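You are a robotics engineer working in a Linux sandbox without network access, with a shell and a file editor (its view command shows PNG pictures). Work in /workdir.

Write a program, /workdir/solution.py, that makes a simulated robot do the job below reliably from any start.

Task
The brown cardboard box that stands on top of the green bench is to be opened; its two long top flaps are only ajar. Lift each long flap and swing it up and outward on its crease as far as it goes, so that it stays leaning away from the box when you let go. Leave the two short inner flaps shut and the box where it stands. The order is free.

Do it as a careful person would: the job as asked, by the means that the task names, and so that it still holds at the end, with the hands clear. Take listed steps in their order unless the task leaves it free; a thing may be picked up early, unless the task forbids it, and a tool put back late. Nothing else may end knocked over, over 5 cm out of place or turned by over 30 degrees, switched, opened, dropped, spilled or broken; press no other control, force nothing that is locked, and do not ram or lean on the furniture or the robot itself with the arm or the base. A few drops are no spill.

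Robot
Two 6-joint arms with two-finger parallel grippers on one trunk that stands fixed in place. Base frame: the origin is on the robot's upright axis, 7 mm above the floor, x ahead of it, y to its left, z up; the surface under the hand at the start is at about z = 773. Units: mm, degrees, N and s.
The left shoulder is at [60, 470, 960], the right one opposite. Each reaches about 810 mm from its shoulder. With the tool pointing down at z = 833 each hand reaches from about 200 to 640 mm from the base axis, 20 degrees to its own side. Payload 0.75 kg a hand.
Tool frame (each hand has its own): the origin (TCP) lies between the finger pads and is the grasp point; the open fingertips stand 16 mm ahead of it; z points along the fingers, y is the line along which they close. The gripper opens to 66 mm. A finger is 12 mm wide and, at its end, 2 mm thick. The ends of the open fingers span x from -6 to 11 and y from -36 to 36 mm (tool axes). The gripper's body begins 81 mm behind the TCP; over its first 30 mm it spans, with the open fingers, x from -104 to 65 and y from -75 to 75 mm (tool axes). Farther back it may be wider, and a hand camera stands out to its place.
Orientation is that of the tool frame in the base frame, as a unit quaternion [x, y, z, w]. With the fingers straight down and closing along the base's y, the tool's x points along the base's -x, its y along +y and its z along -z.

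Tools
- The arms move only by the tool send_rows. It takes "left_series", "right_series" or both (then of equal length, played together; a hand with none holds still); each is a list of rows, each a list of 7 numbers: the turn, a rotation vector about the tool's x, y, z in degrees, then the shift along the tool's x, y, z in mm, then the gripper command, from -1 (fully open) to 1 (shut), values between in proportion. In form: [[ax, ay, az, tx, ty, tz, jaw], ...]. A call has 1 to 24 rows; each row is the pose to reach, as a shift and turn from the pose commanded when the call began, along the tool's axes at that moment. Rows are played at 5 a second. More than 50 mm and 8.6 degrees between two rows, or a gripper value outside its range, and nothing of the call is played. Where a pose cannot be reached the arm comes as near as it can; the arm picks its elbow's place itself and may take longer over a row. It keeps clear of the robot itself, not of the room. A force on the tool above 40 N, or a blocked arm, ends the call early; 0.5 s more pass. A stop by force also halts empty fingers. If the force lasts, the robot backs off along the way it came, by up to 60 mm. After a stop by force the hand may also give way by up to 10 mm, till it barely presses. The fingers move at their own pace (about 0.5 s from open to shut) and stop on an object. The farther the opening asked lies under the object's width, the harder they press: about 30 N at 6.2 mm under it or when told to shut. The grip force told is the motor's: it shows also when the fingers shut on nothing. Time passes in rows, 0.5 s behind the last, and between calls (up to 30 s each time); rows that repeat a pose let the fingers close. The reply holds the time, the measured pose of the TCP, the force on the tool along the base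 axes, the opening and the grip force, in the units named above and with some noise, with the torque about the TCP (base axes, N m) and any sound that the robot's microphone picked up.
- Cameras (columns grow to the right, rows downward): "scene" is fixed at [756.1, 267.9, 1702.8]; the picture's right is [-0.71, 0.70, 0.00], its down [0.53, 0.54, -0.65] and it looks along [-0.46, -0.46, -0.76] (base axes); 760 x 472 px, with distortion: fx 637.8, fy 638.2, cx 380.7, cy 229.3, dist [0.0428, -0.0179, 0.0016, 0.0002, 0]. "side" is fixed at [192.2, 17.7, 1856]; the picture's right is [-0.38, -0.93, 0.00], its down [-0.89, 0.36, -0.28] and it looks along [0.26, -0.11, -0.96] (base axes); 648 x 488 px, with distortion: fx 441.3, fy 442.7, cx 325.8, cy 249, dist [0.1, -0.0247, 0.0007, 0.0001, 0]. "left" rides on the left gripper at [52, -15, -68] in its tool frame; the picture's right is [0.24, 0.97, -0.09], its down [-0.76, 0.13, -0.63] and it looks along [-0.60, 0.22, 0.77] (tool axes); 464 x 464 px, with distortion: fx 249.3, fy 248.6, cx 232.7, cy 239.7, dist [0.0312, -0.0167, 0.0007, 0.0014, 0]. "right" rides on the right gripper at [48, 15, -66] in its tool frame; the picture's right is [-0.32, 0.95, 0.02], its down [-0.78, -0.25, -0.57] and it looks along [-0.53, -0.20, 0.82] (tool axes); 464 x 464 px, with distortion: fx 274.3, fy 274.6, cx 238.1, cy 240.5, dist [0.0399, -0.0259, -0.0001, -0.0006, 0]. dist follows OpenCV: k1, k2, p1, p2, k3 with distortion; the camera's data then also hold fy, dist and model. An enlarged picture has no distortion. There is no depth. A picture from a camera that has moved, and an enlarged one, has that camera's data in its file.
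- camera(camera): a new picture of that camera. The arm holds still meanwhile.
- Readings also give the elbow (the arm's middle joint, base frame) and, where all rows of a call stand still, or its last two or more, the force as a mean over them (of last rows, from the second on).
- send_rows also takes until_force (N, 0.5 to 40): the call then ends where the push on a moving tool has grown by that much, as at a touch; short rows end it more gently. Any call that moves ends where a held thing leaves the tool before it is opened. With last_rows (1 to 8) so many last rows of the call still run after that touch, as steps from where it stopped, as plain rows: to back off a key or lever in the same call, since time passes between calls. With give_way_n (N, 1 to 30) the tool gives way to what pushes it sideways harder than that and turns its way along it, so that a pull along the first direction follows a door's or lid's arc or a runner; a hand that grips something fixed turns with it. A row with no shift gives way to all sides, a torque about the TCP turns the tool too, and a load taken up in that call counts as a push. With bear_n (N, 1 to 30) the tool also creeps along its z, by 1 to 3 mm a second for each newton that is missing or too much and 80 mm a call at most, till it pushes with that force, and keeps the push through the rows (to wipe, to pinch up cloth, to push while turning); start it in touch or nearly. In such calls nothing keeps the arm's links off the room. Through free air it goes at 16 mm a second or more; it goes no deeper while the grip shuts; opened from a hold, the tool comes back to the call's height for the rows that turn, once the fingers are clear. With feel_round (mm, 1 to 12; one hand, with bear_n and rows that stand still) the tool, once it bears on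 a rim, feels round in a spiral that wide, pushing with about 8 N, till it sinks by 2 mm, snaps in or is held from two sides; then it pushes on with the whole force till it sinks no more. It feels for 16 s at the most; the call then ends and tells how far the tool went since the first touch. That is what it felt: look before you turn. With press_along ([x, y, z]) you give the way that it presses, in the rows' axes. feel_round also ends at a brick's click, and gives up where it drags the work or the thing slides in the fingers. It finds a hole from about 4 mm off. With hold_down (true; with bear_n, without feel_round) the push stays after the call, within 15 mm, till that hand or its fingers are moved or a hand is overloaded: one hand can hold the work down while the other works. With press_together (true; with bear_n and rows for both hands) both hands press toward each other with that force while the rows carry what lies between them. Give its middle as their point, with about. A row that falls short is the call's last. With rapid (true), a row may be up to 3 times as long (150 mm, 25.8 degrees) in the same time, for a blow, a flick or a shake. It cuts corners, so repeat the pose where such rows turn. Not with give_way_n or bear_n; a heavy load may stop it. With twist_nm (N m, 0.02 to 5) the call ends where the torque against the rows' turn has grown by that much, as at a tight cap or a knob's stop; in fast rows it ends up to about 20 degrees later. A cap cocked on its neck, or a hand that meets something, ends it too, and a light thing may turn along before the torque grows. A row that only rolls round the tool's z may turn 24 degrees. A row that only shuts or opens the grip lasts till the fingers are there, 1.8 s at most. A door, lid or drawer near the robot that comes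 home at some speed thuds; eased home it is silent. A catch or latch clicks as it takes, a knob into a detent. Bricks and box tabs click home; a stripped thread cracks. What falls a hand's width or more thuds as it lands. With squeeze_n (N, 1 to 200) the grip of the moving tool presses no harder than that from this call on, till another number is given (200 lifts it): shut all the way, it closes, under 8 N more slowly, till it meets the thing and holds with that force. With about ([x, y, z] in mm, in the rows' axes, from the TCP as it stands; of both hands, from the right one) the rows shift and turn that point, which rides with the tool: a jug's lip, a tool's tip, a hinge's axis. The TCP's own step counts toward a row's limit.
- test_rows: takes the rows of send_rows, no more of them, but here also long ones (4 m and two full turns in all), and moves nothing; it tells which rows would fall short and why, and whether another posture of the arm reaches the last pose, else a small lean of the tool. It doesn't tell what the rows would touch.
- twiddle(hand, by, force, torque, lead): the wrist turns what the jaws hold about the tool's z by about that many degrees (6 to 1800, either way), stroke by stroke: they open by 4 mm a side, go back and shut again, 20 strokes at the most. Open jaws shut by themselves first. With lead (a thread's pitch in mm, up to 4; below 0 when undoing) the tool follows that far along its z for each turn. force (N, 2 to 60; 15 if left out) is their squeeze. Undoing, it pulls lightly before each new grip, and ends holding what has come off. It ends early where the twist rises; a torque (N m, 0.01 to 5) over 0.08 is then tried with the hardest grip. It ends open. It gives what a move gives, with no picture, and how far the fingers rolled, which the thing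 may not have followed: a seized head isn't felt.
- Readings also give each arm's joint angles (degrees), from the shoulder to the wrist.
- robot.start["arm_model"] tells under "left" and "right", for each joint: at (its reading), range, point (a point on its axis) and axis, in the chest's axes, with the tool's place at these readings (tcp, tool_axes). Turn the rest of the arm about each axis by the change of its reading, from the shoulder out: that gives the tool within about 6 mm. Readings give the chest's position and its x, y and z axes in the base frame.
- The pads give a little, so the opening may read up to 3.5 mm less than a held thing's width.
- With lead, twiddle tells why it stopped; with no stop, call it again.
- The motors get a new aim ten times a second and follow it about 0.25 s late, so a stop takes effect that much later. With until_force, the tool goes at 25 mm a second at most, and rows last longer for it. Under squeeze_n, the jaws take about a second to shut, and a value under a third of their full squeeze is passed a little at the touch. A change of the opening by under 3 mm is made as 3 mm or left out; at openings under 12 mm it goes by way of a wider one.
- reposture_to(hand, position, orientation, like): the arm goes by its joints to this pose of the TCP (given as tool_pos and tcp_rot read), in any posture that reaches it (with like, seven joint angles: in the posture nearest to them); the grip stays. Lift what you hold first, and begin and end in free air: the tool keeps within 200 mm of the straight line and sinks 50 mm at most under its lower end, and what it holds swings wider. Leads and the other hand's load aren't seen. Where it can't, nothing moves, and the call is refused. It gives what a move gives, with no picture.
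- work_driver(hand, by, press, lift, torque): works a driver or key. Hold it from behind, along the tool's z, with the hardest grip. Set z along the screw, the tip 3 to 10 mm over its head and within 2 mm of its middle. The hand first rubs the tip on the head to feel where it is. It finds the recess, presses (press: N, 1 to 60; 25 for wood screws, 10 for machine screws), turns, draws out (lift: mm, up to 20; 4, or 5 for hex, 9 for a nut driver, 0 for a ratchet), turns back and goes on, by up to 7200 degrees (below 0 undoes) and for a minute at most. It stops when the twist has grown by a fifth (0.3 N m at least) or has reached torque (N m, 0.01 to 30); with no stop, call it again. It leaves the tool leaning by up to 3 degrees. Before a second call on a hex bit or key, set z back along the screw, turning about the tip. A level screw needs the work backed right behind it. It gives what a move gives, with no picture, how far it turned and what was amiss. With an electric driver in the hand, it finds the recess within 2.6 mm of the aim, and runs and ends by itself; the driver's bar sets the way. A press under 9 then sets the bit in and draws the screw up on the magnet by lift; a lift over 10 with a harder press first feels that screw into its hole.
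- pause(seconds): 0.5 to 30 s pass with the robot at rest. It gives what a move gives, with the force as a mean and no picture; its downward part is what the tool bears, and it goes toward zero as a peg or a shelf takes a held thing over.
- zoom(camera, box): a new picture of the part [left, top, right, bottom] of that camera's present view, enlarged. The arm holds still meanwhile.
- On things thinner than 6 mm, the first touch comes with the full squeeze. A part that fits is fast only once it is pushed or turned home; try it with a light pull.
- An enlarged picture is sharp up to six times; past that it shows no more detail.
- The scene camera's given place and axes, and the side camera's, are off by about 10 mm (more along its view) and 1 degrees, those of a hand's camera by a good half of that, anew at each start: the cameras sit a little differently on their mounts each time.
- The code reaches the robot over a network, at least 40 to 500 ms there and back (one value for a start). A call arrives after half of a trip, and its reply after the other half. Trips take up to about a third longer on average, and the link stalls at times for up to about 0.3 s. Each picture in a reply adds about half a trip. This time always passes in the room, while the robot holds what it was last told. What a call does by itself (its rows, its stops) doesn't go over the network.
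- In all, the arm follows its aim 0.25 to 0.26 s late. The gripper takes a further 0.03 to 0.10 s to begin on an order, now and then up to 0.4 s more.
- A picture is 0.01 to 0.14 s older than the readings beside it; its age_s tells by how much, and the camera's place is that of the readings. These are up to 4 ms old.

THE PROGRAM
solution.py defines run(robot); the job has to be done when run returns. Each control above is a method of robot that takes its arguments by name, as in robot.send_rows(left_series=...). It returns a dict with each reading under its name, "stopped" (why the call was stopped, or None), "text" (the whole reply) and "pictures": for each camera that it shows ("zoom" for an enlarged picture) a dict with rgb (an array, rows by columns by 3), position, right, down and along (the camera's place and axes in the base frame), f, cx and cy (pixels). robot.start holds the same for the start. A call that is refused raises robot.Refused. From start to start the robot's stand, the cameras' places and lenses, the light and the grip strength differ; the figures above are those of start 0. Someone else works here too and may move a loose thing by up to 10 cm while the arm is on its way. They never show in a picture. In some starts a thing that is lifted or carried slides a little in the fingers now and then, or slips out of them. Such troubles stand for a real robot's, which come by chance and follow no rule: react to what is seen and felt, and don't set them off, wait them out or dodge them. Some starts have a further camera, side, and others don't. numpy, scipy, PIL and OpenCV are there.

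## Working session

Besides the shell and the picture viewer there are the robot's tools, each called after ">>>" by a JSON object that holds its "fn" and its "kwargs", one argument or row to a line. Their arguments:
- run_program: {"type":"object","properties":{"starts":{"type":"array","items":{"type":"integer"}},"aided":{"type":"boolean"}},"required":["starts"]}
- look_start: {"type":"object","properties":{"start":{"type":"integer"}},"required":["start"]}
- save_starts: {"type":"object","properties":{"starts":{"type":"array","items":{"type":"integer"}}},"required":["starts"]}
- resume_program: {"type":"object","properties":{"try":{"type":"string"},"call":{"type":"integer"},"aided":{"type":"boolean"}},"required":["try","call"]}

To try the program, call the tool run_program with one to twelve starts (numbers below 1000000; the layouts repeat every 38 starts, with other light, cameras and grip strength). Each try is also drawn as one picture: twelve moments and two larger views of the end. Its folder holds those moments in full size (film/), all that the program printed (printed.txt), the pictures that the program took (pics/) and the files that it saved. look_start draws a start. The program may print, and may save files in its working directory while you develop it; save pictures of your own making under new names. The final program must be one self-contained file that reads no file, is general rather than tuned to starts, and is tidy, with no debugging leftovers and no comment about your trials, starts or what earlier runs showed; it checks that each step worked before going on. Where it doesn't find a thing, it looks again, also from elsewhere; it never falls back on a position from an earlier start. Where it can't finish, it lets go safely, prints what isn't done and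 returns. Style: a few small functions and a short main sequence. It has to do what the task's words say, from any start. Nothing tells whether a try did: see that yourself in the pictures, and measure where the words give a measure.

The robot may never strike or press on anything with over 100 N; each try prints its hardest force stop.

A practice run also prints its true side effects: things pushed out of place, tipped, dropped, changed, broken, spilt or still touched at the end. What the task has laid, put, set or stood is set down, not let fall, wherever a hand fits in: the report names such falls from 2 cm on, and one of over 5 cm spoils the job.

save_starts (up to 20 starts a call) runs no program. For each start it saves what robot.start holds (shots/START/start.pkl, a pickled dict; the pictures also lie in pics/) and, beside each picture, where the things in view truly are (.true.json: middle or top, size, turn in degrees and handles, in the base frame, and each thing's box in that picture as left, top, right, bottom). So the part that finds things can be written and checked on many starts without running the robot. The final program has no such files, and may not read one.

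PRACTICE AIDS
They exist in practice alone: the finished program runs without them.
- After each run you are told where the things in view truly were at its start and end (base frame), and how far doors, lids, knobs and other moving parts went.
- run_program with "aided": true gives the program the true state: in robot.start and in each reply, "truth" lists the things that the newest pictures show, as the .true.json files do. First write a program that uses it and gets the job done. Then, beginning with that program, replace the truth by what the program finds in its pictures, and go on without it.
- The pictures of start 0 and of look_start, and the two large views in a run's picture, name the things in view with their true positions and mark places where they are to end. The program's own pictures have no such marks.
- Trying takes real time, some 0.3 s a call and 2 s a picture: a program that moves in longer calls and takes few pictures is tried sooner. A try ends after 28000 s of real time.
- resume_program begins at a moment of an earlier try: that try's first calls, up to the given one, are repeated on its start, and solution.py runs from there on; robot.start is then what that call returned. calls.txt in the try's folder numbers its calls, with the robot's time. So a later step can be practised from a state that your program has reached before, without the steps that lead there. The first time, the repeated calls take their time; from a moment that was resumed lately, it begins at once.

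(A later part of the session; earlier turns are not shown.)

>>> {"fn": "run_program", "kwargs": {
  "starts": [404,405,406,407,408,409,410,411,412,413,414,415]
}}

```text
start 404: the program ran to its end; ended at 84 s after 136 calls; force stops 0; side effects: none; picture: runs/017_start404/film.png
truly, at the start (base frame, mm): cardboard box back flap middle [357.0, -43.0, 976.0], turned to -48.3 degrees (shut -90.0, open 60.0); cardboard box front flap middle [528.0, -27.0, 976.0], turned to -48.3 degrees (shut -90.0, open 60.0); cardboard box right flap middle [432.0, 74.0, 926.0], turned to -90.0 degrees (shut -90.0, open 60.0); cardboard box left flap middle [453.0, -144.0, 926.0], turned to -90.0 degrees (shut -90.0, open 60.0); cardboard box middle [443.0, -35.0, 852.0], turned 95.0 degrees
truly, at the end (base frame, mm): cardboard box back flap middle [248.0, -54.0, 965.0], turned to 60.0 degrees (shut -90.0, open 60.0); cardboard box front flap middle [637.0, -17.0, 965.0], turned to 60.0 degrees (shut -90.0, open 60.0); cardboard box left flap middle [453.0, -144.0, 926.0], turned to -90.0 degrees (shut -90.0, open 60.0)
truly, parts that move: cardboard box back flap turns from -90 (shut) to 60 (open) degrees: -48.3 at the start, -48.3 to 60 on the way, 60 at the end; cardboard box front flap turns from -90 (shut) to 60 (open) degrees: -48.3 at the start, -48.6 to 60 on the way, 60 at the end; cardboard box right flap turns from -90 (shut) to 60 (open) degrees: -90 at the start, -90 to -90 on the way, -90 at the end; cardboard box left flap turns from -90 (shut) to 60 (open) degrees: -90 at the start, -90 to -90 on the way, -90 at the end; finished handle number eleven power button slides from 0 (shut) to 1 (open) mm: -0 at the start,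 -0 to -0 on the way, -0 at the end; finished handle number eleven mode button slides from 0 (shut) to 1 (open) mm: -0 at the start, -0 to -0 on the way, -0 at the end; finished handle number eleven plus button slides from 0 (shut) to 1 (open) mm: -0 at the start, -0 to -0 on the way, -0 at the end
The near long flap leans outward by 60 degrees.
The far long flap leans outward by 60 degrees.

start 405: the program ran to its end; ended at 114 s after 121 calls; force stops 0; side effects: none; picture: runs/017_start405/film.png
truly, at the start (base frame, mm): cardboard box back flap middle [347.0, -22.0, 982.0], turned to -48.5 degrees (shut -90.0, open 60.0); cardboard box front flap middle [525.0, -17.0, 982.0], turned to -48.5 degrees (shut -90.0, open 60.0); cardboard box right flap middle [433.0, 94.0, 930.0], turned to -90.0 degrees (shut -90.0, open 60.0); cardboard box left flap middle [439.0, -134.0, 930.0], turned to -90.0 degrees (shut -90.0, open 60.0); cardboard box middle [436.0, -20.0, 853.0], turned 92.0 degrees
truly, at the end (base frame, mm): cardboard box back flap middle [233.0, -25.0, 970.0], turned to 60.0 degrees (shut -90.0, open 60.0); cardboard box front flap middle [639.0, -14.0, 970.0], turned to 60.0 degrees (shut -90.0, open 60.0); cardboard box left flap middle [439.0, -134.0, 930.0], turned to -90.0 degrees (shut -90.0, open 60.0); cardboard box right flap middle [433.0, 94.0, 930.0], turned to -90.0 degrees (shut -90.0, open 60.0)
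truly, parts that move: cardboard box back flap turns from -90 (shut) to 60 (open) degrees: -48.5 at the start, -48.5 to 60 on the way, 60 at the end; cardboard box front flap turns from -90 (shut) to 60 (open) degrees: -48.5 at the start, -48.8 to 60 on the way, 60 at the end; cardboard box right flap turns from -90 (shut) to 60 (open) degrees: -90 at the start, -90 to -90 on the way, -90 at the end; cardboard box left flap turns from -90 (shut) to 60 (open) degrees: -90 at the start, -90 to -90 on the way, -90 at the end; finished handle number eleven power button slides from 0 (shut) to 1 (open) mm: -0 at the start, -0 to -0 on the way, -0 at the end; finished handle number eleven mode button slides from 0 (shut) to 1 (open) mm: -0 at the start, -0 to -0 on the way, -0 at the end
The near long flap leans outward by 60 degrees.
The far long flap leans outward by 59 degrees.

start 406: the program ran to its end; ended at 91 s after 120 calls; force stops 0; side effects: none; picture: runs/017_start406/film.png
truly, at the start (base frame, mm): cardboard box back flap middle [384.0, -70.0, 962.0], turned to -48.1 degrees (shut -90.0, open 60.0); cardboard box front flap middle [532.0, -111.0, 962.0], turned to -48.1 degrees (shut -90.0, open 60.0); cardboard box left flap middle [432.0, -185.0, 917.0], turned to -90.0 degrees (shut -90.0, open 60.0); cardboard box right flap middle [484.0, 4.0, 917.0], turned to -90.0 degrees (shut -90.0, open 60.0); cardboard box middle [458.0, -91.0, 851.0], turned 74.0 degrees
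truly, at the end (base frame, mm): cardboard box back flap middle [290.0, -44.0, 952.0], turned to 60.0 degrees (shut -90.0, open 60.0); cardboard box front flap middle [626.0, -137.0, 952.0], turned to 60.0 degrees (shut -90.0, open 60.0); cardboard box left flap middle [432.0, -185.0, 917.0], turned to -90.0 degrees (shut -90.0, open 60.0)
truly, parts that move: cardboard box back flap turns from -90 (shut) to 60 (open) degrees: -48.1 at the start, -48.1 to 60 on the way, 60 at the end; cardboard box front flap turns from -90 (shut) to 60 (open) degrees: -48.1 at the start, -48.3 to 60 on the way, 60 at the end; cardboard box left flap turns from -90 (shut) to 60 (open) degrees: -90 at the start, -90 to -90 on the way, -90 at the end; cardboard box right flap turns from -90 (shut) to 60 (open) degrees: -90 at the start, -90 to -90 on the way, -90 at the end; finished handle number eleven minus button slides from 0 (shut) to 1 (open) mm: -0 at the start, -0 to -0 on the way, -0 at the end; finished handle number eleven plus button slides from 0 (shut) to 1 (open) mm: -0 at the start, -0 to -0 on the way, -0 at the end; finished handle number eleven mode button slides from 0 (shut) to 1 (open) mm: -0 at the start, -0 to -0 on the way, -0 at the end; finished handle number eleven power button slides from 0 (shut) to 1 (open) mm: -0 at the start, -0 to -0 on the way, -0 at the end
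The near long flap leans outward by 60 degrees.
The far long flap leans outward by 60 degrees.

start 407: the program ran to its end; ended at 81 s after 114 calls; force stops 0; side effects: none; picture: runs/017_start407/film.png
truly, at the start (base frame, mm): cardboard box back flap middle [377.0, -45.0, 970.0], turned to -48.2 degrees (shut -90.0, open 60.0); cardboard box front flap middle [546.0, -52.0, 970.0], turned to -48.2 degrees (shut -90.0, open 60.0); cardboard box left flap middle [457.0, -156.0, 921.0], turned to -90.0 degrees (shut -90.0, open 60.0); cardboard box right flap middle [466.0, 59.0, 921.0], turned to -90.0 degrees (shut -90.0, open 60.0); cardboard box middle [462.0, -48.0, 848.0], turned 88.0 degrees
truly, at the end (base frame, mm): cardboard box back flap middle [270.0, -41.0, 959.0], turned to 60.0 degrees (shut -90.0, open 60.0); cardboard box front flap middle [653.0, -56.0, 959.0], turned to 60.0 degrees (shut -90.0, open 60.0); cardboard box left flap middle [457.0, -156.0, 921.0], turned to -90.0 degrees (shut -90.0, open 60.0)
truly, parts that move: cardboard box back flap turns from -90 (shut) to 60 (open) degrees: -48.2 at the start, -48.2 to 60 on the way, 60 at the end; cardboard box front flap turns from -90 (shut) to 60 (open) degrees: -48.2 at the start, -48.5 to 60 on the way, 60 at the end; cardboard box left flap turns from -90 (shut) to 60 (open) degrees: -90 at the start, -90 to -90 on the way, -90 at the end; cardboard box right flap turns from -90 (shut) to 60 (open) degrees: -90 at the start, -90 to -90 on the way, -90 at the end; finished handle number eleven power button slides from 0 (shut) to 1 (open) mm: -0 at the start, -0 to -0 on the way, -0 at the end; finished handle number eleven mode button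 slides from 0 (shut) to 1 (open) mm: -0 at the start, -0 to -0 on the way, -0 at the end; finished handle number eleven plus button slides from 0 (shut) to 1 (open) mm: -0 at the start, -0 to -0 on the way, -0 at the end
The near long flap leans outward by 60 degrees.
The far long flap leans outward by 60 degrees.

start 408: the program ran to its end; ended at 96 s after 125 calls; force stops 0; side effects: none; picture: runs/017_start408/film.png
truly, at the start (base frame, mm): cardboard box back flap middle [372.0, 14.0, 962.0], turned to -48.1 degrees (shut -90.0, open 60.0); cardboard box front flap middle [525.0, -14.0, 962.0], turned to -48.1 degrees (shut -90.0, open 60.0); cardboard box left flap middle [430.0, -97.0, 917.0], turned to -90.0 degrees (shut -90.0, open 60.0); cardboard box right flap middle [466.0, 98.0, 917.0], turned to -90.0 degrees (shut -90.0, open 60.0); cardboard box middle [448.0, 0.0, 850.0], turned 80.0 degrees
truly, at the end (base frame, mm): cardboard box back flap middle [274.0, 32.0, 952.0], turned to 60.0 degrees (shut -90.0, open 60.0); cardboard box front flap middle [621.0, -31.0, 953.0], turned to 59.3 degrees (shut -90.0, open 60.0); cardboard box left flap middle [430.0, -97.0, 917.0], turned to -90.0 degrees (shut -90.0, open 60.0); cardboard box right flap middle [466.0, 98.0, 917.0], turned to -90.0 degrees (shut -90.0, open 60.0)
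truly, parts that move: cardboard box back flap turns from -90 (shut) to 60 (open) degrees: -48.1 at the start, -48.1 to 60 on the way, 60 at the end; cardboard box front flap turns from -90 (shut) to 60 (open) degrees: -48.1 at the start, -48.5 to 59.3 on the way, 59.3 at the end; cardboard box left flap turns from -90 (shut) to 60 (open) degrees: -90 at the start, -90 to -90 on the way, -90 at the end; cardboard box right flap turns from -90 (shut) to 60 (open) degrees: -90 at the start, -90 to -90 on the way, -90 at the end; finished handle number eleven power button slides from 0 (shut) to 1 (open) mm: -0 at the start, -0 to -0 on the way, -0 at the end; finished handle number eleven mode button slides from 0 (shut) to 1 (open) mm: -0 at the start, -0 to -0 on the way, -0 at the end; finished handle number eleven plus button slides from 0 (shut) to 1 (open) mm: -0 at the start, -0 to -0 on the way, -0 at the end; finished handle number eleven minus button slides from 0 (shut) to 1 (open) mm: -0 at the start, -0 to -0 on the way, -0 at the end
The near long flap leans outward by 60 degrees.
The far long flap leans outward by 60 degrees.

start 409: the program ran to its end; ended at 98 s after 118 calls; force stops 0; side effects: none; picture: runs/017_start409/film.png
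truly, at the start (base frame, mm): cardboard box back flap middle [391.0, -68.0, 993.0], turned to -48.5 degrees (shut -90.0, open 60.0); cardboard box front flap middle [568.0, -90.0, 993.0], turned to -48.5 degrees (shut -90.0, open 60.0); cardboard box left flap middle [465.0, -192.0, 941.0], turned to -90.0 degrees (shut -90.0, open 60.0); cardboard box right flap middle [494.0, 34.0, 941.0], turned to -90.0 degrees (shut -90.0, open 60.0); cardboard box middle [479.0, -79.0, 864.0], turned 83.0 degrees
truly, at the end (base frame, mm): cardboard box back flap middle [278.0, -53.0, 982.0], turned to 60.0 degrees (shut -90.0, open 60.0); cardboard box front flap middle [681.0, -105.0, 982.0], turned to 60.0 degrees (shut -90.0, open 60.0); cardboard box left flap middle [465.0, -192.0, 941.0], turned to -90.0 degrees (shut -90.0, open 60.0)
truly, parts that move: cardboard box back flap turns from -90 (shut) to 60 (open) degrees: -48.5 at the start, -48.5 to 60 on the way, 60 at the end; cardboard box front flap turns from -90 (shut) to 60 (open) degrees: -48.5 at the start, -48.8 to 60 on the way, 60 at the end; cardboard box left flap turns from -90 (shut) to 60 (open) degrees: -90 at the start, -90 to -90 on the way, -90 at the end; cardboard box right flap turns from -90 (shut) to 60 (open) degrees: -90 at the start, -90 to -90 on the way, -90 at the end; finished handle number eleven power button slides from 0 (shut) to 1 (open) mm: -0 at the start, -0 to -0 on the way, -0 at the end; finished handle number eleven mode button slides from 0 (shut) to 1 (open) mm: -0 at the start, -0 to -0 on the way, -0 at the end; finished handle number eleven plus button slides from 0 (shut) to 1 (open) mm: -0 at the start, -0 to -0 on the way, -0 at the end; finished handle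 number eleven minus button slides from 0 (shut) to 1 (open) mm: -0 at the start, -0 to -0 on the way, -0 at the end
The near long flap leans outward by 60 degrees.
The far long flap leans outward by 59 degrees.

start 410: the program ran to its end; ended at 92 s after 119 calls; force stops 0; side effects: none; picture: runs/017_start410/film.png
truly, at the start (base frame, mm): cardboard box back flap middle [374.0, -66.0, 982.0], turned to -48.3 degrees (shut -90.0, open 60.0); cardboard box front flap middle [542.0, -41.0, 982.0], turned to -48.3 degrees (shut -90.0, open 60.0); cardboard box left flap middle [474.0, -161.0, 933.0], turned to -90.0 degrees (shut -90.0, open 60.0); cardboard box right flap middle [442.0, 54.0, 933.0], turned to -90.0 degrees (shut -90.0, open 60.0); cardboard box middle [458.0, -53.0, 860.0], turned 98.0 degrees
truly, at the end (base frame, mm): cardboard box back flap middle [267.0, -82.0, 971.0], turned to 60.0 degrees (shut -90.0, open 60.0); cardboard box front flap middle [649.0, -25.0, 971.0], turned to 60.0 degrees (shut -90.0, open 60.0); cardboard box left flap middle [474.0, -161.0, 933.0], turned to -90.0 degrees (shut -90.0, open 60.0)
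truly, parts that move: cardboard box back flap turns from -90 (shut) to 60 (open) degrees: -48.3 at the start, -48.3 to 60 on the way, 60 at the end; cardboard box front flap turns from -90 (shut) to 60 (open) degrees: -48.3 at the start, -48.6 to 60 on the way, 60 at the end; cardboard box left flap turns from -90 (shut) to 60 (open) degrees: -90 at the start, -90 to -90 on the way, -90 at the end; cardboard box right flap turns from -90 (shut) to 60 (open) degrees: -90 at the start, -90 to -90 on the way, -90 at the end; finished handle number eleven power button slides from 0 (shut) to 1 (open) mm: -0 at the start, -0 to -0 on the way, -0 at the end; finished handle number eleven mode button slides from 0 (shut) to 1 (open) mm: -0 at the start, -0 to -0 on the way, -0 at the end; finished handle number eleven plus button slides from 0 (shut) to 1 (open) mm: -0 at the start, -0 to -0 on the way, -0 at the end; finished handle number eleven minus button slides from 0 (shut) to 1 (open) mm: -0 at the start, -0 to -0 on the way, -0 at the end
The near long flap leans outward by 59 degrees.
The far long flap leans outward by 60 degrees.

start 411: the program ran to its end; ended at 79 s after 119 calls; force stops 0; side effects: none; picture: runs/017_start411/film.png
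truly, at the start (base frame, mm): cardboard box back flap middle [399.0, -39.0, 969.0], turned to -48.1 degrees (shut -90.0, open 60.0); cardboard box front flap middle [557.0, -53.0, 969.0], turned to -48.1 degrees (shut -90.0, open 60.0); cardboard box left flap middle [468.0, -147.0, 922.0], turned to -90.0 degrees (shut -90.0, open 60.0); cardboard box right flap middle [487.0, 55.0, 922.0], turned to -90.0 degrees (shut -90.0, open 60.0); cardboard box middle [478.0, -46.0, 854.0], turned 85.0 degrees
truly, at the end (base frame, mm): cardboard box back flap middle [299.0, -30.0, 958.0], turned to 60.0 degrees (shut -90.0, open 60.0); cardboard box front flap middle [658.0, -62.0, 958.0], turned to 60.0 degrees (shut -90.0, open 60.0); cardboard box left flap middle [469.0, -146.0, 922.0], turned to -90.0 degrees (shut -90.0, open 60.0)
truly, parts that move: cardboard box back flap turns from -90 (shut) to 60 (open) degrees: -48.1 at the start, -48.1 to 60 on the way, 60 at the end; cardboard box front flap turns from -90 (shut) to 60 (open) degrees: -48.1 at the start, -48.4 to 60 on the way, 60 at the end; cardboard box left flap turns from -90 (shut) to 60 (open) degrees: -90 at the start, -90 to -90 on the way, -90 at the end; cardboard box right flap turns from -90 (shut) to 60 (open) degrees: -90 at the start, -90 to -90 on the way, -90 at the end; finished handle number eleven power button slides from 0 (shut) to 1 (open) mm: -0 at the start, -0 to -0 on the way, -0 at the end; finished handle number eleven mode button slides from 0 (shut) to 1 (open) mm: -0 at the start, -0 to -0 on the way, -0 at the end; finished handle number eleven plus button slides from 0 (shut) to 1 (open) mm: -0 at the start, -0 to -0 on the way, -0 at the end; finished handle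 number eleven minus button slides from 0 (shut) to 1 (open) mm: -0 at the start, -0 to -0 on the way, -0 at the end
The near long flap leans outward by 59 degrees.
The far long flap leans outward by 61 degrees.

start 412: the program ran to its end; ended at 102 s after 138 calls; force stops 0; side effects: none; picture: runs/017_start412/film.png
truly, at the start (base frame, mm): cardboard box back flap middle [378.0, -44.0, 968.0], turned to -48.3 degrees (shut -90.0, open 60.0); cardboard box front flap middle [548.0, -42.0, 968.0], turned to -48.3 degrees (shut -90.0, open 60.0); cardboard box left flap middle [465.0, -152.0, 918.0], turned to -90.0 degrees (shut -90.0, open 60.0); cardboard box right flap middle [462.0, 66.0, 918.0], turned to -90.0 degrees (shut -90.0, open 60.0); cardboard box middle [463.0, -43.0, 845.0], turned 91.0 degrees
truly, at the end (base frame, mm): cardboard box back flap middle [268.0, -56.0, 957.0], turned to 60.0 degrees (shut -90.0, open 60.0); cardboard box front flap middle [655.0, -39.0, 957.0], turned to 60.0 degrees (shut -90.0, open 60.0); cardboard box left flap middle [466.0, -156.0, 918.0], turned to -90.0 degrees (shut -90.0, open 60.0)
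truly, parts that move: cardboard box back flap turns from -90 (shut) to 60 (open) degrees: -48.3 at the start, -48.3 to 60 on the way, 60 at the end; cardboard box front flap turns from -90 (shut) to 60 (open) degrees: -48.3 at the start, -48.6 to 60 on the way, 60 at the end; cardboard box left flap turns from -90 (shut) to 60 (open) degrees: -90 at the start, -90 to -90 on the way, -90 at the end; cardboard box right flap turns from -90 (shut) to 60 (open) degrees: -90 at the start, -90 to -90 on the way, -90 at the end; finished handle number eleven power button slides from 0 (shut) to 1 (open) mm: -0 at the start, -0 to -0 on the way, -0 at the end; finished handle number eleven mode button slides from 0 (shut) to 1 (open) mm: -0 at the start, -0 to -0 on the way, -0 at the end; finished handle number eleven plus button slides from 0 (shut) to 1 (open) mm: -0 at the start, -0 to -0 on the way, -0 at the end; finished handle number eleven minus button slides from 0 (shut) to 1 (open) mm: -0 at the start, -0 to -0 on the way, -0 at the end
The near long flap leans outward by 59 degrees.
The far long flap leans outward by 60 degrees.

start 413: the program ran to its end; ended at 109 s after 122 calls; force stops 0; side effects: none; picture: runs/017_start413/film.png
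truly, at the start (base frame, mm): cardboard box back flap middle [361.0, -14.0, 950.0], turned to -48.1 degrees (shut -90.0, open 60.0); cardboard box front flap middle [514.0, -1.0, 950.0], turned to -48.1 degrees (shut -90.0, open 60.0); cardboard box left flap middle [446.0, -105.0, 905.0], turned to -90.0 degrees (shut -90.0, open 60.0); cardboard box right flap middle [429.0, 90.0, 905.0], turned to -90.0 degrees (shut -90.0, open 60.0); cardboard box middle [438.0, -7.0, 839.0], turned 95.0 degrees
truly, at the end (base frame, mm): cardboard box back flap middle [265.0, -22.0, 940.0], turned to 60.0 degrees (shut -90.0, open 60.0); cardboard box front flap middle [614.0, 5.0, 940.0], turned to 60.0 degrees (shut -90.0, open 60.0); cardboard box right flap middle [432.0, 89.0, 905.0], turned to -90.0 degrees (shut -90.0, open 60.0); cardboard box left flap middle [447.0, -107.0, 905.0], turned to -90.0 degrees (shut -90.0, open 60.0)
truly, parts that move: cardboard box back flap turns from -90 (shut) to 60 (open) degrees: -48.1 at the start, -48.1 to 60 on the way, 60 at the end; cardboard box front flap turns from -90 (shut) to 60 (open) degrees: -48.1 at the start, -48.4 to 60 on the way, 60 at the end; cardboard box left flap turns from -90 (shut) to 60 (open) degrees: -90 at the start, -90 to -90 on the way, -90 at the end; cardboard box right flap turns from -90 (shut) to 60 (open) degrees: -90 at the start, -90 to -90 on the way, -90 at the end; finished handle number eleven power button slides from 0 (shut) to 1 (open) mm: -0 at the start, -0 to -0 on the way, -0 at the end; finished handle number eleven mode button slides from 0 (shut) to 1 (open) mm: -0 at the start, -0 to -0 on the way, -0 at the end; finished handle number eleven plus button slides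 from 0 (shut) to 1 (open) mm: -0 at the start, -0 to -0 on the way, -0 at the end; finished handle number eleven minus button slides from 0 (shut) to 1 (open) mm: -0 at the start, -0 to -0 on the way, -0 at the end
The near long flap leans outward by 60 degrees.
The far long flap leans outward by 60 degrees.

start 414: the program ran to its end; ended at 103 s after 128 calls; force stops 0; side effects: none; picture: runs/017_start414/film.png
truly, at the start (base frame, mm): cardboard box back flap middle [384.0, -95.0, 952.0], turned to -48.1 degrees (shut -90.0, open 60.0); cardboard box front flap middle [537.0, -95.0, 952.0], turned to -48.1 degrees (shut -90.0, open 60.0); cardboard box left flap middle [460.0, -193.0, 907.0], turned to -90.0 degrees (shut -90.0, open 60.0); cardboard box right flap middle [461.0, 3.0, 907.0], turned to -90.0 degrees (shut -90.0, open 60.0); cardboard box middle [460.0, -95.0, 841.0], turned 90.0 degrees
truly, at the end (base frame, mm): cardboard box back flap middle [286.0, -95.0, 942.0], turned to 60.0 degrees (shut -90.0, open 60.0); cardboard box front flap middle [635.0, -95.0, 942.0], turned to 60.0 degrees (shut -90.0, open 60.0); cardboard box left flap middle [460.0, -193.0, 907.0], turned to -90.0 degrees (shut -90.0, open 60.0)
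truly, parts that move: cardboard box back flap turns from -90 (shut) to 60 (open) degrees: -48.1 at the start, -48.1 to 60 on the way, 60 at the end; cardboard box front flap turns from -90 (shut) to 60 (open) degrees: -48.1 at the start, -48.4 to 60 on the way, 60 at the end; cardboard box left flap turns from -90 (shut) to 60 (open) degrees: -90 at the start, -90 to -90 on the way, -90 at the end; cardboard box right flap turns from -90 (shut) to 60 (open) degrees: -90 at the start, -90 to -90 on the way, -90 at the end; finished handle number eleven power button slides from 0 (shut) to 1 (open) mm: -0 at the start, -0 to -0 on the way, -0 at the end; finished handle number eleven mode button slides from 0 (shut) to 1 (open) mm: -0 at the start, -0 to -0 on the way, -0 at the end; finished handle number eleven plus button slides from 0 (shut) to 1 (open) mm: -0 at the start, -0 to -0 on the way, -0 at the end; finished handle number eleven minus button slides from 0 (shut) to 1 (open) mm: -0 at the start, -0 to -0 on the way, -0 at the end
The near long flap leans outward by 60 degrees.
The far long flap leans outward by 60 degrees.

start 415: the program ran to its end; ended at 96 s after 114 calls; force stops 0; side effects: none; picture: runs/017_start415/film.png
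truly, at the start (base frame, mm): cardboard box back flap middle [378.0, -42.0, 975.0], turned to -48.2 degrees (shut -90.0, open 60.0); cardboard box front flap middle [543.0, -53.0, 975.0], turned to -48.2 degrees (shut -90.0, open 60.0); cardboard box left flap middle [454.0, -153.0, 927.0], turned to -90.0 degrees (shut -90.0, open 60.0); cardboard box right flap middle [468.0, 58.0, 927.0], turned to -90.0 degrees (shut -90.0, open 60.0); cardboard box middle [461.0, -47.0, 856.0], turned 86.0 degrees
truly, at the end (base frame, mm): cardboard box back flap middle [273.0, -35.0, 964.0], turned to 60.0 degrees (shut -90.0, open 60.0); cardboard box front flap middle [648.0, -59.0, 964.0], turned to 60.0 degrees (shut -90.0, open 60.0); cardboard box left flap middle [454.0, -153.0, 927.0], turned to -90.0 degrees (shut -90.0, open 60.0)
truly, parts that move: cardboard box back flap turns from -90 (shut) to 60 (open) degrees: -48.2 at the start, -48.2 to 60 on the way, 60 at the end; cardboard box front flap turns from -90 (shut) to 60 (open) degrees: -48.2 at the start, -48.5 to 60 on the way, 60 at the end; cardboard box left flap turns from -90 (shut) to 60 (open) degrees: -90 at the start, -90 to -90 on the way, -90 at the end; cardboard box right flap turns from -90 (shut) to 60 (open) degrees: -90 at the start, -90 to -90 on the way, -90 at the end; finished handle number eleven power button slides from 0 (shut) to 1 (open) mm: -0 at the start, -0 to -0 on the way, -0 at the end; finished handle number eleven mode button slides from 0 (shut) to 1 (open) mm: -0 at the start, -0 to -0 on the way, -0 at the end; finished handle number eleven plus button slides from 0 (shut) to 1 (open) mm: -0 at the start, -0 to -0 on the way, -0 at the end; finished handle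 number eleven minus button slides from 0 (shut) to 1 (open) mm: -0 at the start, -0 to -0 on the way, -0 at the end
The near long flap leans outward by 60 degrees.
The far long flap leans outward by 59 degrees.
```

>>> {"fn": "run_program", "kwargs": {
  "starts": [416,417,418,420,421,422,423,424,425,427,428,429]
}}

```text
start 416: the program ran to its end; ended at 103 s after 121 calls; force stops 0; side effects: none; picture: runs/018_start416/film.png
truly, at the start (base frame, mm): cardboard box back flap middle [384.0, -69.0, 987.0], turned to -48.3 degrees (shut -90.0, open 60.0); cardboard box front flap middle [553.0, -104.0, 987.0], turned to -48.3 degrees (shut -90.0, open 60.0); cardboard box left flap middle [446.0, -194.0, 936.0], turned to -90.0 degrees (shut -90.0, open 60.0); cardboard box right flap middle [492.0, 21.0, 936.0], turned to -90.0 degrees (shut -90.0, open 60.0); cardboard box middle [469.0, -87.0, 862.0], turned 78.0 degrees
truly, at the end (base frame, mm): cardboard box back flap middle [276.0, -46.0, 975.0], turned to 60.0 degrees (shut -90.0, open 60.0); cardboard box front flap middle [661.0, -127.0, 975.0], turned to 60.0 degrees (shut -90.0, open 60.0); cardboard box left flap middle [446.0, -195.0, 936.0], turned to -90.0 degrees (shut -90.0, open 60.0)
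truly, parts that move: cardboard box back flap turns from -90 (shut) to 60 (open) degrees: -48.3 at the start, -48.3 to 60 on the way, 60 at the end; cardboard box front flap turns from -90 (shut) to 60 (open) degrees: -48.3 at the start, -48.7 to 60 on the way, 60 at the end; cardboard box left flap turns from -90 (shut) to 60 (open) degrees: -90 at the start, -90 to -90 on the way, -90 at the end; cardboard box right flap turns from -90 (shut) to 60 (open) degrees: -90 at the start, -90 to -90 on the way, -90 at the end; finished handle number eleven power button slides from 0 (shut) to 1 (open) mm: -0 at the start, -0 to -0 on the way, -0 at the end; finished handle number eleven mode button slides from 0 (shut) to 1 (open) mm: -0 at the start, -0 to -0 on the way, -0 at the end; finished handle number eleven plus button slides from 0 (shut) to 1 (open) mm: -0 at the start, -0 to -0 on the way, -0 at the end
The near long flap leans outward by 60 degrees.
The far long flap leans outward by 60 degrees.

start 417: the program ran to its end; ended at 96 s after 127 calls; force stops 0; side effects: none; picture: runs/018_start417/film.png
truly, at the start (base frame, mm): cardboard box back flap middle [362.0, -46.0, 968.0], turned to -48.1 degrees (shut -90.0, open 60.0); cardboard box front flap middle [517.0, -17.0, 968.0], turned to -48.1 degrees (shut -90.0, open 60.0); cardboard box right flap middle [421.0, 67.0, 923.0], turned to -90.0 degrees (shut -90.0, open 60.0); cardboard box left flap middle [458.0, -130.0, 923.0], turned to -90.0 degrees (shut -90.0, open 60.0); cardboard box middle [440.0, -32.0, 855.0], turned 101.0 degrees
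truly, at the end (base frame, mm): cardboard box back flap middle [264.0, -65.0, 958.0], turned to 60.0 degrees (shut -90.0, open 60.0); cardboard box front flap middle [616.0, 1.0, 958.0], turned to 60.0 degrees (shut -90.0, open 60.0); cardboard box left flap middle [458.0, -130.0, 923.0], turned to -90.0 degrees (shut -90.0, open 60.0)
truly, parts that move: cardboard box back flap turns from -90 (shut) to 60 (open) degrees: -48.1 at the start, -48.1 to 60 on the way, 60 at the end; cardboard box front flap turns from -90 (shut) to 60 (open) degrees: -48.1 at the start, -48.5 to 60 on the way, 60 at the end; cardboard box right flap turns from -90 (shut) to 60 (open) degrees: -90 at the start, -90 to -90 on the way, -90 at the end; cardboard box left flap turns from -90 (shut) to 60 (open) degrees: -90 at the start, -90 to -90 on the way, -90 at the end; finished handle number eleven minus button slides from 0 (shut) to 1 (open) mm: -0 at the start, -0 to -0 on the way, -0 at the end; finished handle number eleven plus button slides from 0 (shut) to 1 (open) mm: -0 at the start, -0 to -0 on the way, -0 at the end; finished handle number eleven mode button slides from 0 (shut) to 1 (open) mm: -0 at the start, -0 to -0 on the way, -0 at the end; finished handle number eleven power button slides from 0 (shut) to 1 (open) mm: -0 at the start, -0 to -0 on the way, -0 at the end
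The near long flap leans outward by 60 degrees.
The far long flap leans outward by 60 degrees.

start 418: the program ran to its end; ended at 135 s after 115 calls; force stops 0; side effects: none; picture: runs/018_start418/film.png
truly, at the start (base frame, mm): cardboard box back flap middle [424.0, -56.0, 957.0], turned to -48.2 degrees (shut -90.0, open 60.0); cardboard box front flap middle [582.0, -85.0, 957.0], turned to -48.2 degrees (shut -90.0, open 60.0); cardboard box left flap middle [484.0, -171.0, 911.0], turned to -90.0 degrees (shut -90.0, open 60.0); cardboard box right flap middle [521.0, 30.0, 911.0], turned to -90.0 degrees (shut -90.0, open 60.0); cardboard box middle [503.0, -71.0, 842.0], turned 80.0 degrees
truly, at the end (base frame, mm): cardboard box back flap middle [324.0, -38.0, 947.0], turned to 60.0 degrees (shut -90.0, open 60.0); cardboard box front flap middle [683.0, -102.0, 947.0], turned to 60.0 degrees (shut -90.0, open 60.0); cardboard box left flap middle [485.0, -171.0, 911.0], turned to -90.0 degrees (shut -90.0, open 60.0)
truly, parts that move: cardboard box back flap turns from -90 (shut) to 60 (open) degrees: -48.2 at the start, -48.2 to 60 on the way, 60 at the end; cardboard box front flap turns from -90 (shut) to 60 (open) degrees: -48.2 at the start, -48.6 to 60 on the way, 60 at the end; cardboard box left flap turns from -90 (shut) to 60 (open) degrees: -90 at the start, -90 to -90 on the way, -90 at the end; cardboard box right flap turns from -90 (shut) to 60 (open) degrees: -90 at the start, -90 to -90 on the way, -90 at the end; finished handle number eleven power button slides from 0 (shut) to 1 (open) mm: -0 at the start, -0 to -0 on the way, -0 at the end; finished handle number eleven mode button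 slides from 0 (shut) to 1 (open) mm: -0 at the start, -0 to -0 on the way, -0 at the end; finished handle number eleven plus button slides from 0 (shut) to 1 (open) mm: -0 at the start, -0 to -0 on the way, -0 at the end; finished handle number eleven minus button slides from 0 (shut) to 1 (open) mm: -0 at the start, -0 to -0 on the way, -0 at the end
The near long flap leans outward by 60 degrees.
The far long flap leans outward by 60 degrees.

start 420: the program ran to its end; ended at 114 s after 131 calls; force stops 0; side effects: none; picture: runs/018_start420/film.png
truly, at the start (base frame, mm): cardboard box back flap middle [400.0, -59.0, 956.0], turned to -48.1 degrees (shut -90.0, open 60.0); cardboard box front flap middle [541.0, 12.0, 956.0], turned to -48.1 degrees (shut -90.0, open 60.0); cardboard box right flap middle [425.0, 66.0, 910.0], turned to -90.0 degrees (shut -90.0, open 60.0); cardboard box left flap middle [515.0, -113.0, 910.0], turned to -90.0 degrees (shut -90.0, open 60.0); cardboard box middle [470.0, -23.0, 842.0], turned 117.0 degrees
truly, at the end (base frame, mm): cardboard box back flap middle [310.0, -104.0, 945.0], turned to 60.0 degrees (shut -90.0, open 60.0); cardboard box front flap middle [630.0, 55.0, 945.0], turned to 60.0 degrees (shut -90.0, open 60.0)
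truly, parts that move: cardboard box back flap turns from -90 (shut) to 60 (open) degrees: -48.1 at the start, -48.1 to 60 on the way, 60 at the end; cardboard box front flap turns from -90 (shut) to 60 (open) degrees: -48.1 at the start, -48.5 to 60 on the way, 60 at the end; cardboard box right flap turns from -90 (shut) to 60 (open) degrees: -90 at the start, -90 to -90 on the way, -90 at the end; cardboard box left flap turns from -90 (shut) to 60 (open) degrees: -90 at the start, -90 to -90 on the way, -90 at the end; finished handle number eleven power button slides from 0 (shut) to 1 (open) mm: -0 at the start, -0 to -0 on the way, -0 at the end; finished handle number eleven mode button slides from 0 (shut) to 1 (open) mm: -0 at the start, -0 to -0 on the way, -0 at the end; finished handle number eleven plus button slides from 0 (shut) to 1 (open) mm: -0 at the start, -0 to -0 on the way, -0 at the end; finished handle number eleven minus button slides from 0 (shut) to 1 (open) mm: -0 at the start, -0 to -0 on the way, -0 at the end
The near long flap leans outward by 59 degrees.
The far long flap leans outward by 62 degrees.

start 421: the program ran to its end; ended at 116 s after 131 calls; force stops 0; side effects: none; picture: runs/018_start421/film.png
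truly, at the start (base frame, mm): cardboard box back flap middle [405.0, 44.0, 968.0], turned to -48.1 degrees (shut -90.0, open 60.0); cardboard box front flap middle [555.0, 3.0, 968.0], turned to -48.1 degrees (shut -90.0, open 60.0); cardboard box left flap middle [454.0, -72.0, 923.0], turned to -90.0 degrees (shut -90.0, open 60.0); cardboard box right flap middle [506.0, 119.0, 923.0], turned to -90.0 degrees (shut -90.0, open 60.0); cardboard box middle [480.0, 24.0, 856.0], turned 75.0 degrees
truly, at the end (base frame, mm): cardboard box back flap middle [311.0, 70.0, 958.0], turned to 60.0 degrees (shut -90.0, open 60.0); cardboard box front flap middle [652.0, -20.0, 958.0], turned to 60.0 degrees (shut -90.0, open 60.0); cardboard box right flap middle [507.0, 121.0, 923.0], turned to -90.0 degrees (shut -90.0, open 60.0); cardboard box left flap middle [457.0, -71.0, 923.0], turned to -90.0 degrees (shut -90.0, open 60.0)
truly, parts that move: cardboard box back flap turns from -90 (shut) to 60 (open) degrees: -48.1 at the start, -48.1 to 60 on the way, 60 at the end; cardboard box front flap turns from -90 (shut) to 60 (open) degrees: -48.1 at the start, -48.5 to 60 on the way, 60 at the end; cardboard box left flap turns from -90 (shut) to 60 (open) degrees: -90 at the start, -90 to -90 on the way, -90 at the end; cardboard box right flap turns from -90 (shut) to 60 (open) degrees: -90 at the start, -90 to -90 on the way, -90 at the end; finished handle number eleven power button slides from 0 (shut) to 1 (open) mm: -0 at the start, -0 to -0 on the way, -0 at the end; finished handle number eleven mode button slides from 0 (shut) to 1 (open) mm: -0 at the start, -0 to -0 on the way, -0 at the end; finished handle number eleven plus button slides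 from 0 (shut) to 1 (open) mm: -0 at the start, -0 to -0 on the way, -0 at the end; finished handle number eleven minus button slides from 0 (shut) to 1 (open) mm: -0 at the start, -0 to -0 on the way, -0 at the end
The near long flap leans outward by 60 degrees.
The far long flap leans outward by 61 degrees.

start 422: the program ran to its end; ended at 109 s after 128 calls; force stops 0; side effects: none; picture: runs/018_start422/film.png
truly, at the start (base frame, mm): cardboard box back flap middle [363.0, -54.0, 984.0], turned to -48.3 degrees (shut -90.0, open 60.0); cardboard box front flap middle [535.0, -45.0, 984.0], turned to -48.3 degrees (shut -90.0, open 60.0); cardboard box left flap middle [455.0, -160.0, 934.0], turned to -90.0 degrees (shut -90.0, open 60.0); cardboard box right flap middle [443.0, 61.0, 934.0], turned to -90.0 degrees (shut -90.0, open 60.0); cardboard box middle [449.0, -50.0, 859.0], turned 93.0 degrees
truly, at the end (base frame, mm): cardboard box back flap middle [253.0, -60.0, 973.0], turned to 60.0 degrees (shut -90.0, open 60.0); cardboard box front flap middle [645.0, -39.0, 973.0], turned to 60.0 degrees (shut -90.0, open 60.0); cardboard box left flap middle [455.0, -160.0, 934.0], turned to -90.0 degrees (shut -90.0, open 60.0)
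truly, parts that move: cardboard box back flap turns from -90 (shut) to 60 (open) degrees: -48.3 at the start, -48.3 to 60 on the way, 60 at the end; cardboard box front flap turns from -90 (shut) to 60 (open) degrees: -48.3 at the start, -48.7 to 60 on the way, 60 at the end; cardboard box left flap turns from -90 (shut) to 60 (open) degrees: -90 at the start, -90 to -90 on the way, -90 at the end; cardboard box right flap turns from -90 (shut) to 60 (open) degrees: -90 at the start, -90 to -90 on the way, -90 at the end; finished handle number eleven minus button slides from 0 (shut) to 1 (open) mm: -0 at the start, -0 to -0 on the way, -0 at the end; finished handle number eleven plus button slides from 0 (shut) to 1 (open) mm: -0 at the start, -0 to -0 on the way, -0 at the end; finished handle number eleven mode button slides from 0 (shut) to 1 (open) mm: -0 at the start, -0 to -0 on the way, -0 at the end; finished handle number eleven power button slides from 0 (shut) to 1 (open) mm: -0 at the start, -0 to -0 on the way, -0 at the end
The near long flap leans outward by 60 degrees.
The far long flap leans outward by 60 degrees.

start 423: the program ran to its end; ended at 88 s after 119 calls; force stops 0; side effects: none; picture: runs/018_start423/film.png
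truly, at the start (base frame, mm): cardboard box back flap middle [416.0, -25.0, 963.0], turned to -48.1 degrees (shut -90.0, open 60.0); cardboard box front flap middle [575.0, -28.0, 963.0], turned to -48.1 degrees (shut -90.0, open 60.0); cardboard box right flap middle [498.0, 75.0, 917.0], turned to -90.0 degrees (shut -90.0, open 60.0); cardboard box left flap middle [494.0, -128.0, 917.0], turned to -90.0 degrees (shut -90.0, open 60.0); cardboard box middle [496.0, -27.0, 848.0], turned 89.0 degrees
truly, at the end (base frame, mm): cardboard box back flap middle [313.0, -27.0, 953.0], turned to 60.0 degrees (shut -90.0, open 60.0); cardboard box front flap middle [674.0, -29.0, 953.0], turned to 60.0 degrees (shut -90.0, open 60.0); cardboard box left flap middle [493.0, -130.0, 917.0], turned to -90.0 degrees (shut -90.0, open 60.0); cardboard box right flap middle [494.0, 73.0, 917.0], turned to -90.0 degrees (shut -90.0, open 60.0)
truly, parts that move: cardboard box back flap turns from -90 (shut) to 60 (open) degrees: -48.1 at the start, -48.1 to 60 on the way, 60 at the end; cardboard box front flap turns from -90 (shut) to 60 (open) degrees: -48.1 at the start, -48.4 to 60 on the way, 60 at the end; cardboard box right flap turns from -90 (shut) to 60 (open) degrees: -90 at the start, -90 to -90 on the way, -90 at the end; cardboard box left flap turns from -90 (shut) to 60 (open) degrees: -90 at the start, -90 to -90 on the way, -90 at the end; finished handle number eleven power button slides from 0 (shut) to 1 (open) mm: -0 at the start, -0 to -0 on the way, -0 at the end; finished handle number eleven mode button slides from 0 (shut) to 1 (open) mm: -0 at the start, -0 to -0 on the way, -0 at the end; finished handle number eleven plus button slides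 from 0 (shut) to 1 (open) mm: -0 at the start, -0 to -0 on the way, -0 at the end; finished handle number eleven minus button slides from 0 (shut) to 1 (open) mm: -0 at the start, -0 to -0 on the way, -0 at the end
The near long flap leans outward by 59 degrees.
The far long flap leans outward by 61 degrees.

start 424: the program ran to its end; ended at 86 s after 119 calls; force stops 0; side effects: none; picture: runs/018_start424/film.png
truly, at the start (base frame, mm): cardboard box back flap middle [352.0, -106.0, 971.0], turned to -48.2 degrees (shut -90.0, open 60.0); cardboard box front flap middle [519.0, -107.0, 971.0], turned to -48.2 degrees (shut -90.0, open 60.0); cardboard box left flap middle [435.0, -213.0, 923.0], turned to -90.0 degrees (shut -90.0, open 60.0); cardboard box right flap middle [436.0, 0.0, 923.0], turned to -90.0 degrees (shut -90.0, open 60.0); cardboard box middle [435.0, -106.0, 851.0], turned 90.0 degrees
truly, at the end (base frame, mm): cardboard box back flap middle [246.0, -105.0, 960.0], turned to 60.0 degrees (shut -90.0, open 60.0); cardboard box front flap middle [625.0, -108.0, 960.0], turned to 60.0 degrees (shut -90.0, open 60.0); cardboard box left flap middle [435.0, -213.0, 923.0], turned to -90.0 degrees (shut -90.0, open 60.0)
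truly, parts that move: cardboard box back flap turns from -90 (shut) to 60 (open) degrees: -48.2 at the start, -48.2 to 60 on the way, 60 at the end; cardboard box front flap turns from -90 (shut) to 60 (open) degrees: -48.2 at the start, -48.5 to 60 on the way, 60 at the end; cardboard box left flap turns from -90 (shut) to 60 (open) degrees: -90 at the start, -90 to -90 on the way, -90 at the end; cardboard box right flap turns from -90 (shut) to 60 (open) degrees: -90 at the start, -90 to -90 on the way, -90 at the end; finished handle number eleven mode button slides from 0 (shut) to 1 (open) mm: -0 at the start, -0 to -0 on the way, -0 at the end; finished handle number eleven plus button slides from 0 (shut) to 1 (open) mm: -0 at the start, -0 to -0 on the way, -0 at the end; finished handle number eleven power button slides from 0 (shut) to 1 (open) mm: -0 at the start, -0 to -0 on the way, -0 at the end; finished handle number eleven minus button slides from 0 (shut) to 1 (open) mm: -0 at the start, -0 to -0 on the way, -0 at the end
The near long flap leans outward by 59 degrees.
The far long flap leans outward by 60 degrees.

start 425: the program ran to its end; ended at 93 s after 119 calls; force stops 0; side effects: none; picture: runs/018_start425/film.png
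truly, at the start (base frame, mm): cardboard box back flap middle [415.0, 33.0, 970.0], turned to -48.2 degrees (shut -90.0, open 60.0); cardboard box front flap middle [579.0, 60.0, 970.0], turned to -48.2 degrees (shut -90.0, open 60.0); cardboard box right flap middle [480.0, 151.0, 922.0], turned to -90.0 degrees (shut -90.0, open 60.0); cardboard box left flap middle [515.0, -58.0, 922.0], turned to -90.0 degrees (shut -90.0, open 60.0); cardboard box middle [497.0, 46.0, 850.0], turned 99.0 degrees
truly, at the end (base frame, mm): cardboard box back flap middle [311.0, 15.0, 959.0], turned to 60.0 degrees (shut -90.0, open 60.0); cardboard box front flap middle [683.0, 77.0, 959.0], turned to 60.0 degrees (shut -90.0, open 60.0); cardboard box right flap middle [480.0, 151.0, 922.0], turned to -90.0 degrees (shut -90.0, open 60.0); cardboard box left flap middle [514.0, -58.0, 922.0], turned to -90.0 degrees (shut -90.0, open 60.0)
truly, parts that move: cardboard box back flap turns from -90 (shut) to 60 (open) degrees: -48.2 at the start, -48.2 to 60 on the way, 60 at the end; cardboard box front flap turns from -90 (shut) to 60 (open) degrees: -48.2 at the start, -48.5 to 60 on the way, 60 at the end; cardboard box right flap turns from -90 (shut) to 60 (open) degrees: -90 at the start, -90 to -90 on the way, -90 at the end; cardboard box left flap turns from -90 (shut) to 60 (open) degrees: -90 at the start, -90 to -90 on the way, -90 at the end; finished handle number eleven power button slides from 0 (shut) to 1 (open) mm: -0 at the start, -0 to -0 on the way, -0 at the end; finished handle number eleven mode button slides from 0 (shut) to 1 (open) mm: -0 at the start, -0 to -0 on the way, -0 at the end; finished handle number eleven plus button slides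 from 0 (shut) to 1 (open) mm: -0 at the start, -0 to -0 on the way, -0 at the end; finished handle number eleven minus button slides from 0 (shut) to 1 (open) mm: -0 at the start, -0 to -0 on the way, -0 at the end
The near long flap leans outward by 60 degrees.
The far long flap leans outward by 59 degrees.

start 427: the program ran to its end; ended at 93 s after 115 calls; force stops 0; side effects: none; picture: runs/018_start427/film.png
truly, at the start (base frame, mm): cardboard box back flap middle [382.0, 10.0, 979.0], turned to -48.2 degrees (shut -90.0, open 60.0); cardboard box front flap middle [551.0, 10.0, 979.0], turned to -48.2 degrees (shut -90.0, open 60.0); cardboard box left flap middle [466.0, -98.0, 930.0], turned to -90.0 degrees (shut -90.0, open 60.0); cardboard box right flap middle [466.0, 118.0, 930.0], turned to -90.0 degrees (shut -90.0, open 60.0); cardboard box middle [466.0, 10.0, 858.0], turned 90.0 degrees
truly, at the end (base frame, mm): cardboard box back flap middle [272.0, 36.0, 968.0], turned to 60.0 degrees (shut -90.0, open 60.0); cardboard box front flap middle [654.0, 6.0, 968.0], turned to 60.0 degrees (shut -90.0, open 60.0); cardboard box right flap middle [471.0, 128.0, 930.0], turned to -90.0 degrees (shut -90.0, open 60.0)
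truly, parts that move: cardboard box back flap turns from -90 (shut) to 60 (open) degrees: -48.2 at the start, -48.2 to 60 on the way, 60 at the end; cardboard box front flap turns from -90 (shut) to 60 (open) degrees: -48.2 at the start, -48.5 to 60 on the way, 60 at the end; cardboard box left flap turns from -90 (shut) to 60 (open) degrees: -90 at the start, -90 to -90 on the way, -90 at the end; cardboard box right flap turns from -90 (shut) to 60 (open) degrees: -90 at the start, -90 to -90 on the way, -90 at the end; finished handle number eleven power button slides from 0 (shut) to 1 (open) mm: -0 at the start, -0 to -0 on the way, -0 at the end; finished handle number eleven mode button slides from 0 (shut) to 1 (open) mm: -0 at the start, -0 to -0 on the way, -0 at the end; finished handle number eleven plus button slides from 0 (shut) to 1 (open) mm: -0 at the start, -0 to -0 on the way, -0 at the end; finished handle number eleven minus button slides from 0 (shut) to 1 (open) mm: -0 at the start, -0 to -0 on the way, -0 at the end
The near long flap leans outward by 60 degrees.
The far long flap leans outward by 60 degrees.

start 428: the program ran to its end; ended at 105 s after 117 calls; force stops 0; side effects: none; picture: runs/018_start428/film.png
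truly, at the start (base frame, mm): cardboard box back flap middle [390.0, 120.0, 980.0], turned to -48.3 degrees (shut -90.0, open 60.0); cardboard box front flap middle [559.0, 103.0, 980.0], turned to -48.3 degrees (shut -90.0, open 60.0); cardboard box right flap middle [485.0, 219.0, 931.0], turned to -90.0 degrees (shut -90.0, open 60.0); cardboard box left flap middle [464.0, 4.0, 931.0], turned to -90.0 degrees (shut -90.0, open 60.0); cardboard box middle [474.0, 111.0, 858.0], turned 84.0 degrees
truly, at the end (base frame, mm): cardboard box back flap middle [282.0, 130.0, 969.0], turned to 60.0 degrees (shut -90.0, open 60.0); cardboard box front flap middle [666.0, 93.0, 969.0], turned to 60.0 degrees (shut -90.0, open 60.0); cardboard box right flap middle [485.0, 219.0, 931.0], turned to -90.0 degrees (shut -90.0, open 60.0)
truly, parts that move: cardboard box back flap turns from -90 (shut) to 60 (open) degrees: -48.3 at the start, -48.3 to 60 on the way, 60 at the end; cardboard box front flap turns from -90 (shut) to 60 (open) degrees: -48.3 at the start, -48.5 to 60 on the way, 60 at the end; cardboard box right flap turns from -90 (shut) to 60 (open) degrees: -90 at the start, -90 to -90 on the way, -90 at the end; cardboard box left flap turns from -90 (shut) to 60 (open) degrees: -90 at the start, -90 to -90 on the way, -90 at the end; finished handle number eleven power button slides from 0 (shut) to 1 (open) mm: -0 at the start, -0 to -0 on the way, -0 at the end; finished handle number eleven mode button slides from 0 (shut) to 1 (open) mm: -0 at the start, -0 to -0 on the way, -0 at the end; finished handle number eleven plus button slides from 0 (shut) to 1 (open) mm: -0 at the start, -0 to -0 on the way, -0 at the end; finished handle number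 eleven minus button slides from 0 (shut) to 1 (open) mm: -0 at the start, -0 to -0 on the way, -0 at the end
The near long flap leans outward by 60 degrees.
The far long flap leans outward by 60 degrees.

start 429: the program ran to its end; ended at 121 s after 115 calls; force stops 0; side effects: none; picture: runs/018_start429/film.png
truly, at the start (base frame, mm): cardboard box back flap middle [391.0, 49.0, 977.0], turned to -48.2 degrees (shut -90.0, open 60.0); cardboard box front flap middle [555.0, 25.0, 977.0], turned to -48.2 degrees (shut -90.0, open 60.0); cardboard box left flap middle [458.0, -67.0, 929.0], turned to -90.0 degrees (shut -90.0, open 60.0); cardboard box right flap middle [488.0, 141.0, 929.0], turned to -90.0 degrees (shut -90.0, open 60.0); cardboard box middle [473.0, 37.0, 858.0], turned 82.0 degrees
truly, at the end (base frame, mm): cardboard box back flap middle [286.0, 57.0, 966.0], turned to 60.0 degrees (shut -90.0, open 60.0); cardboard box front flap middle [658.0, 11.0, 966.0], turned to 60.0 degrees (shut -90.0, open 60.0); cardboard box right flap middle [485.0, 139.0, 929.0], turned to -90.0 degrees (shut -90.0, open 60.0); cardboard box left flap middle [459.0, -70.0, 929.0], turned to -90.0 degrees (shut -90.0, open 60.0)
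truly, parts that move: cardboard box back flap turns from -90 (shut) to 60 (open) degrees: -48.2 at the start, -48.2 to 60 on the way, 60 at the end; cardboard box front flap turns from -90 (shut) to 60 (open) degrees: -48.2 at the start, -48.6 to 60 on the way, 60 at the end; cardboard box left flap turns from -90 (shut) to 60 (open) degrees: -90 at the start, -90 to -90 on the way, -90 at the end; cardboard box right flap turns from -90 (shut) to 60 (open) degrees: -90 at the start, -90 to -90 on the way, -90 at the end; finished handle number eleven power button slides from 0 (shut) to 1 (open) mm: -0 at the start, -0 to -0 on the way, -0 at the end; finished handle number eleven mode button slides from 0 (shut) to 1 (open) mm: -0 at the start, -0 to -0 on the way, -0 at the end; finished handle number eleven plus button slides from 0 (shut) to 1 (open) mm: -0 at the start, -0 to -0 on the way, -0 at the end
The near long flap leans outward by 60 degrees.
The far long flap leans outward by 61 degrees.
```

```bash
cd /workdir && cmp solution.py runs/018_start429/solution.py && echo same && grep -nE "DEBUG|LOG|open\(|truth|pickle|load\(" solution.py; cat runs/01[678]_start*/printed.txt | grep -vc "leans outward"; python3 -c "
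import numpy as np; b,f=np.array([272,36.]),np.array([654,6.]); print(np.linalg.norm((b+f)/2-[466,10]), np.degrees(np.arctan2(*(f-b)[::-1])))"
```

```text
same
0
11.40175425099138 -4.490451921116328
```

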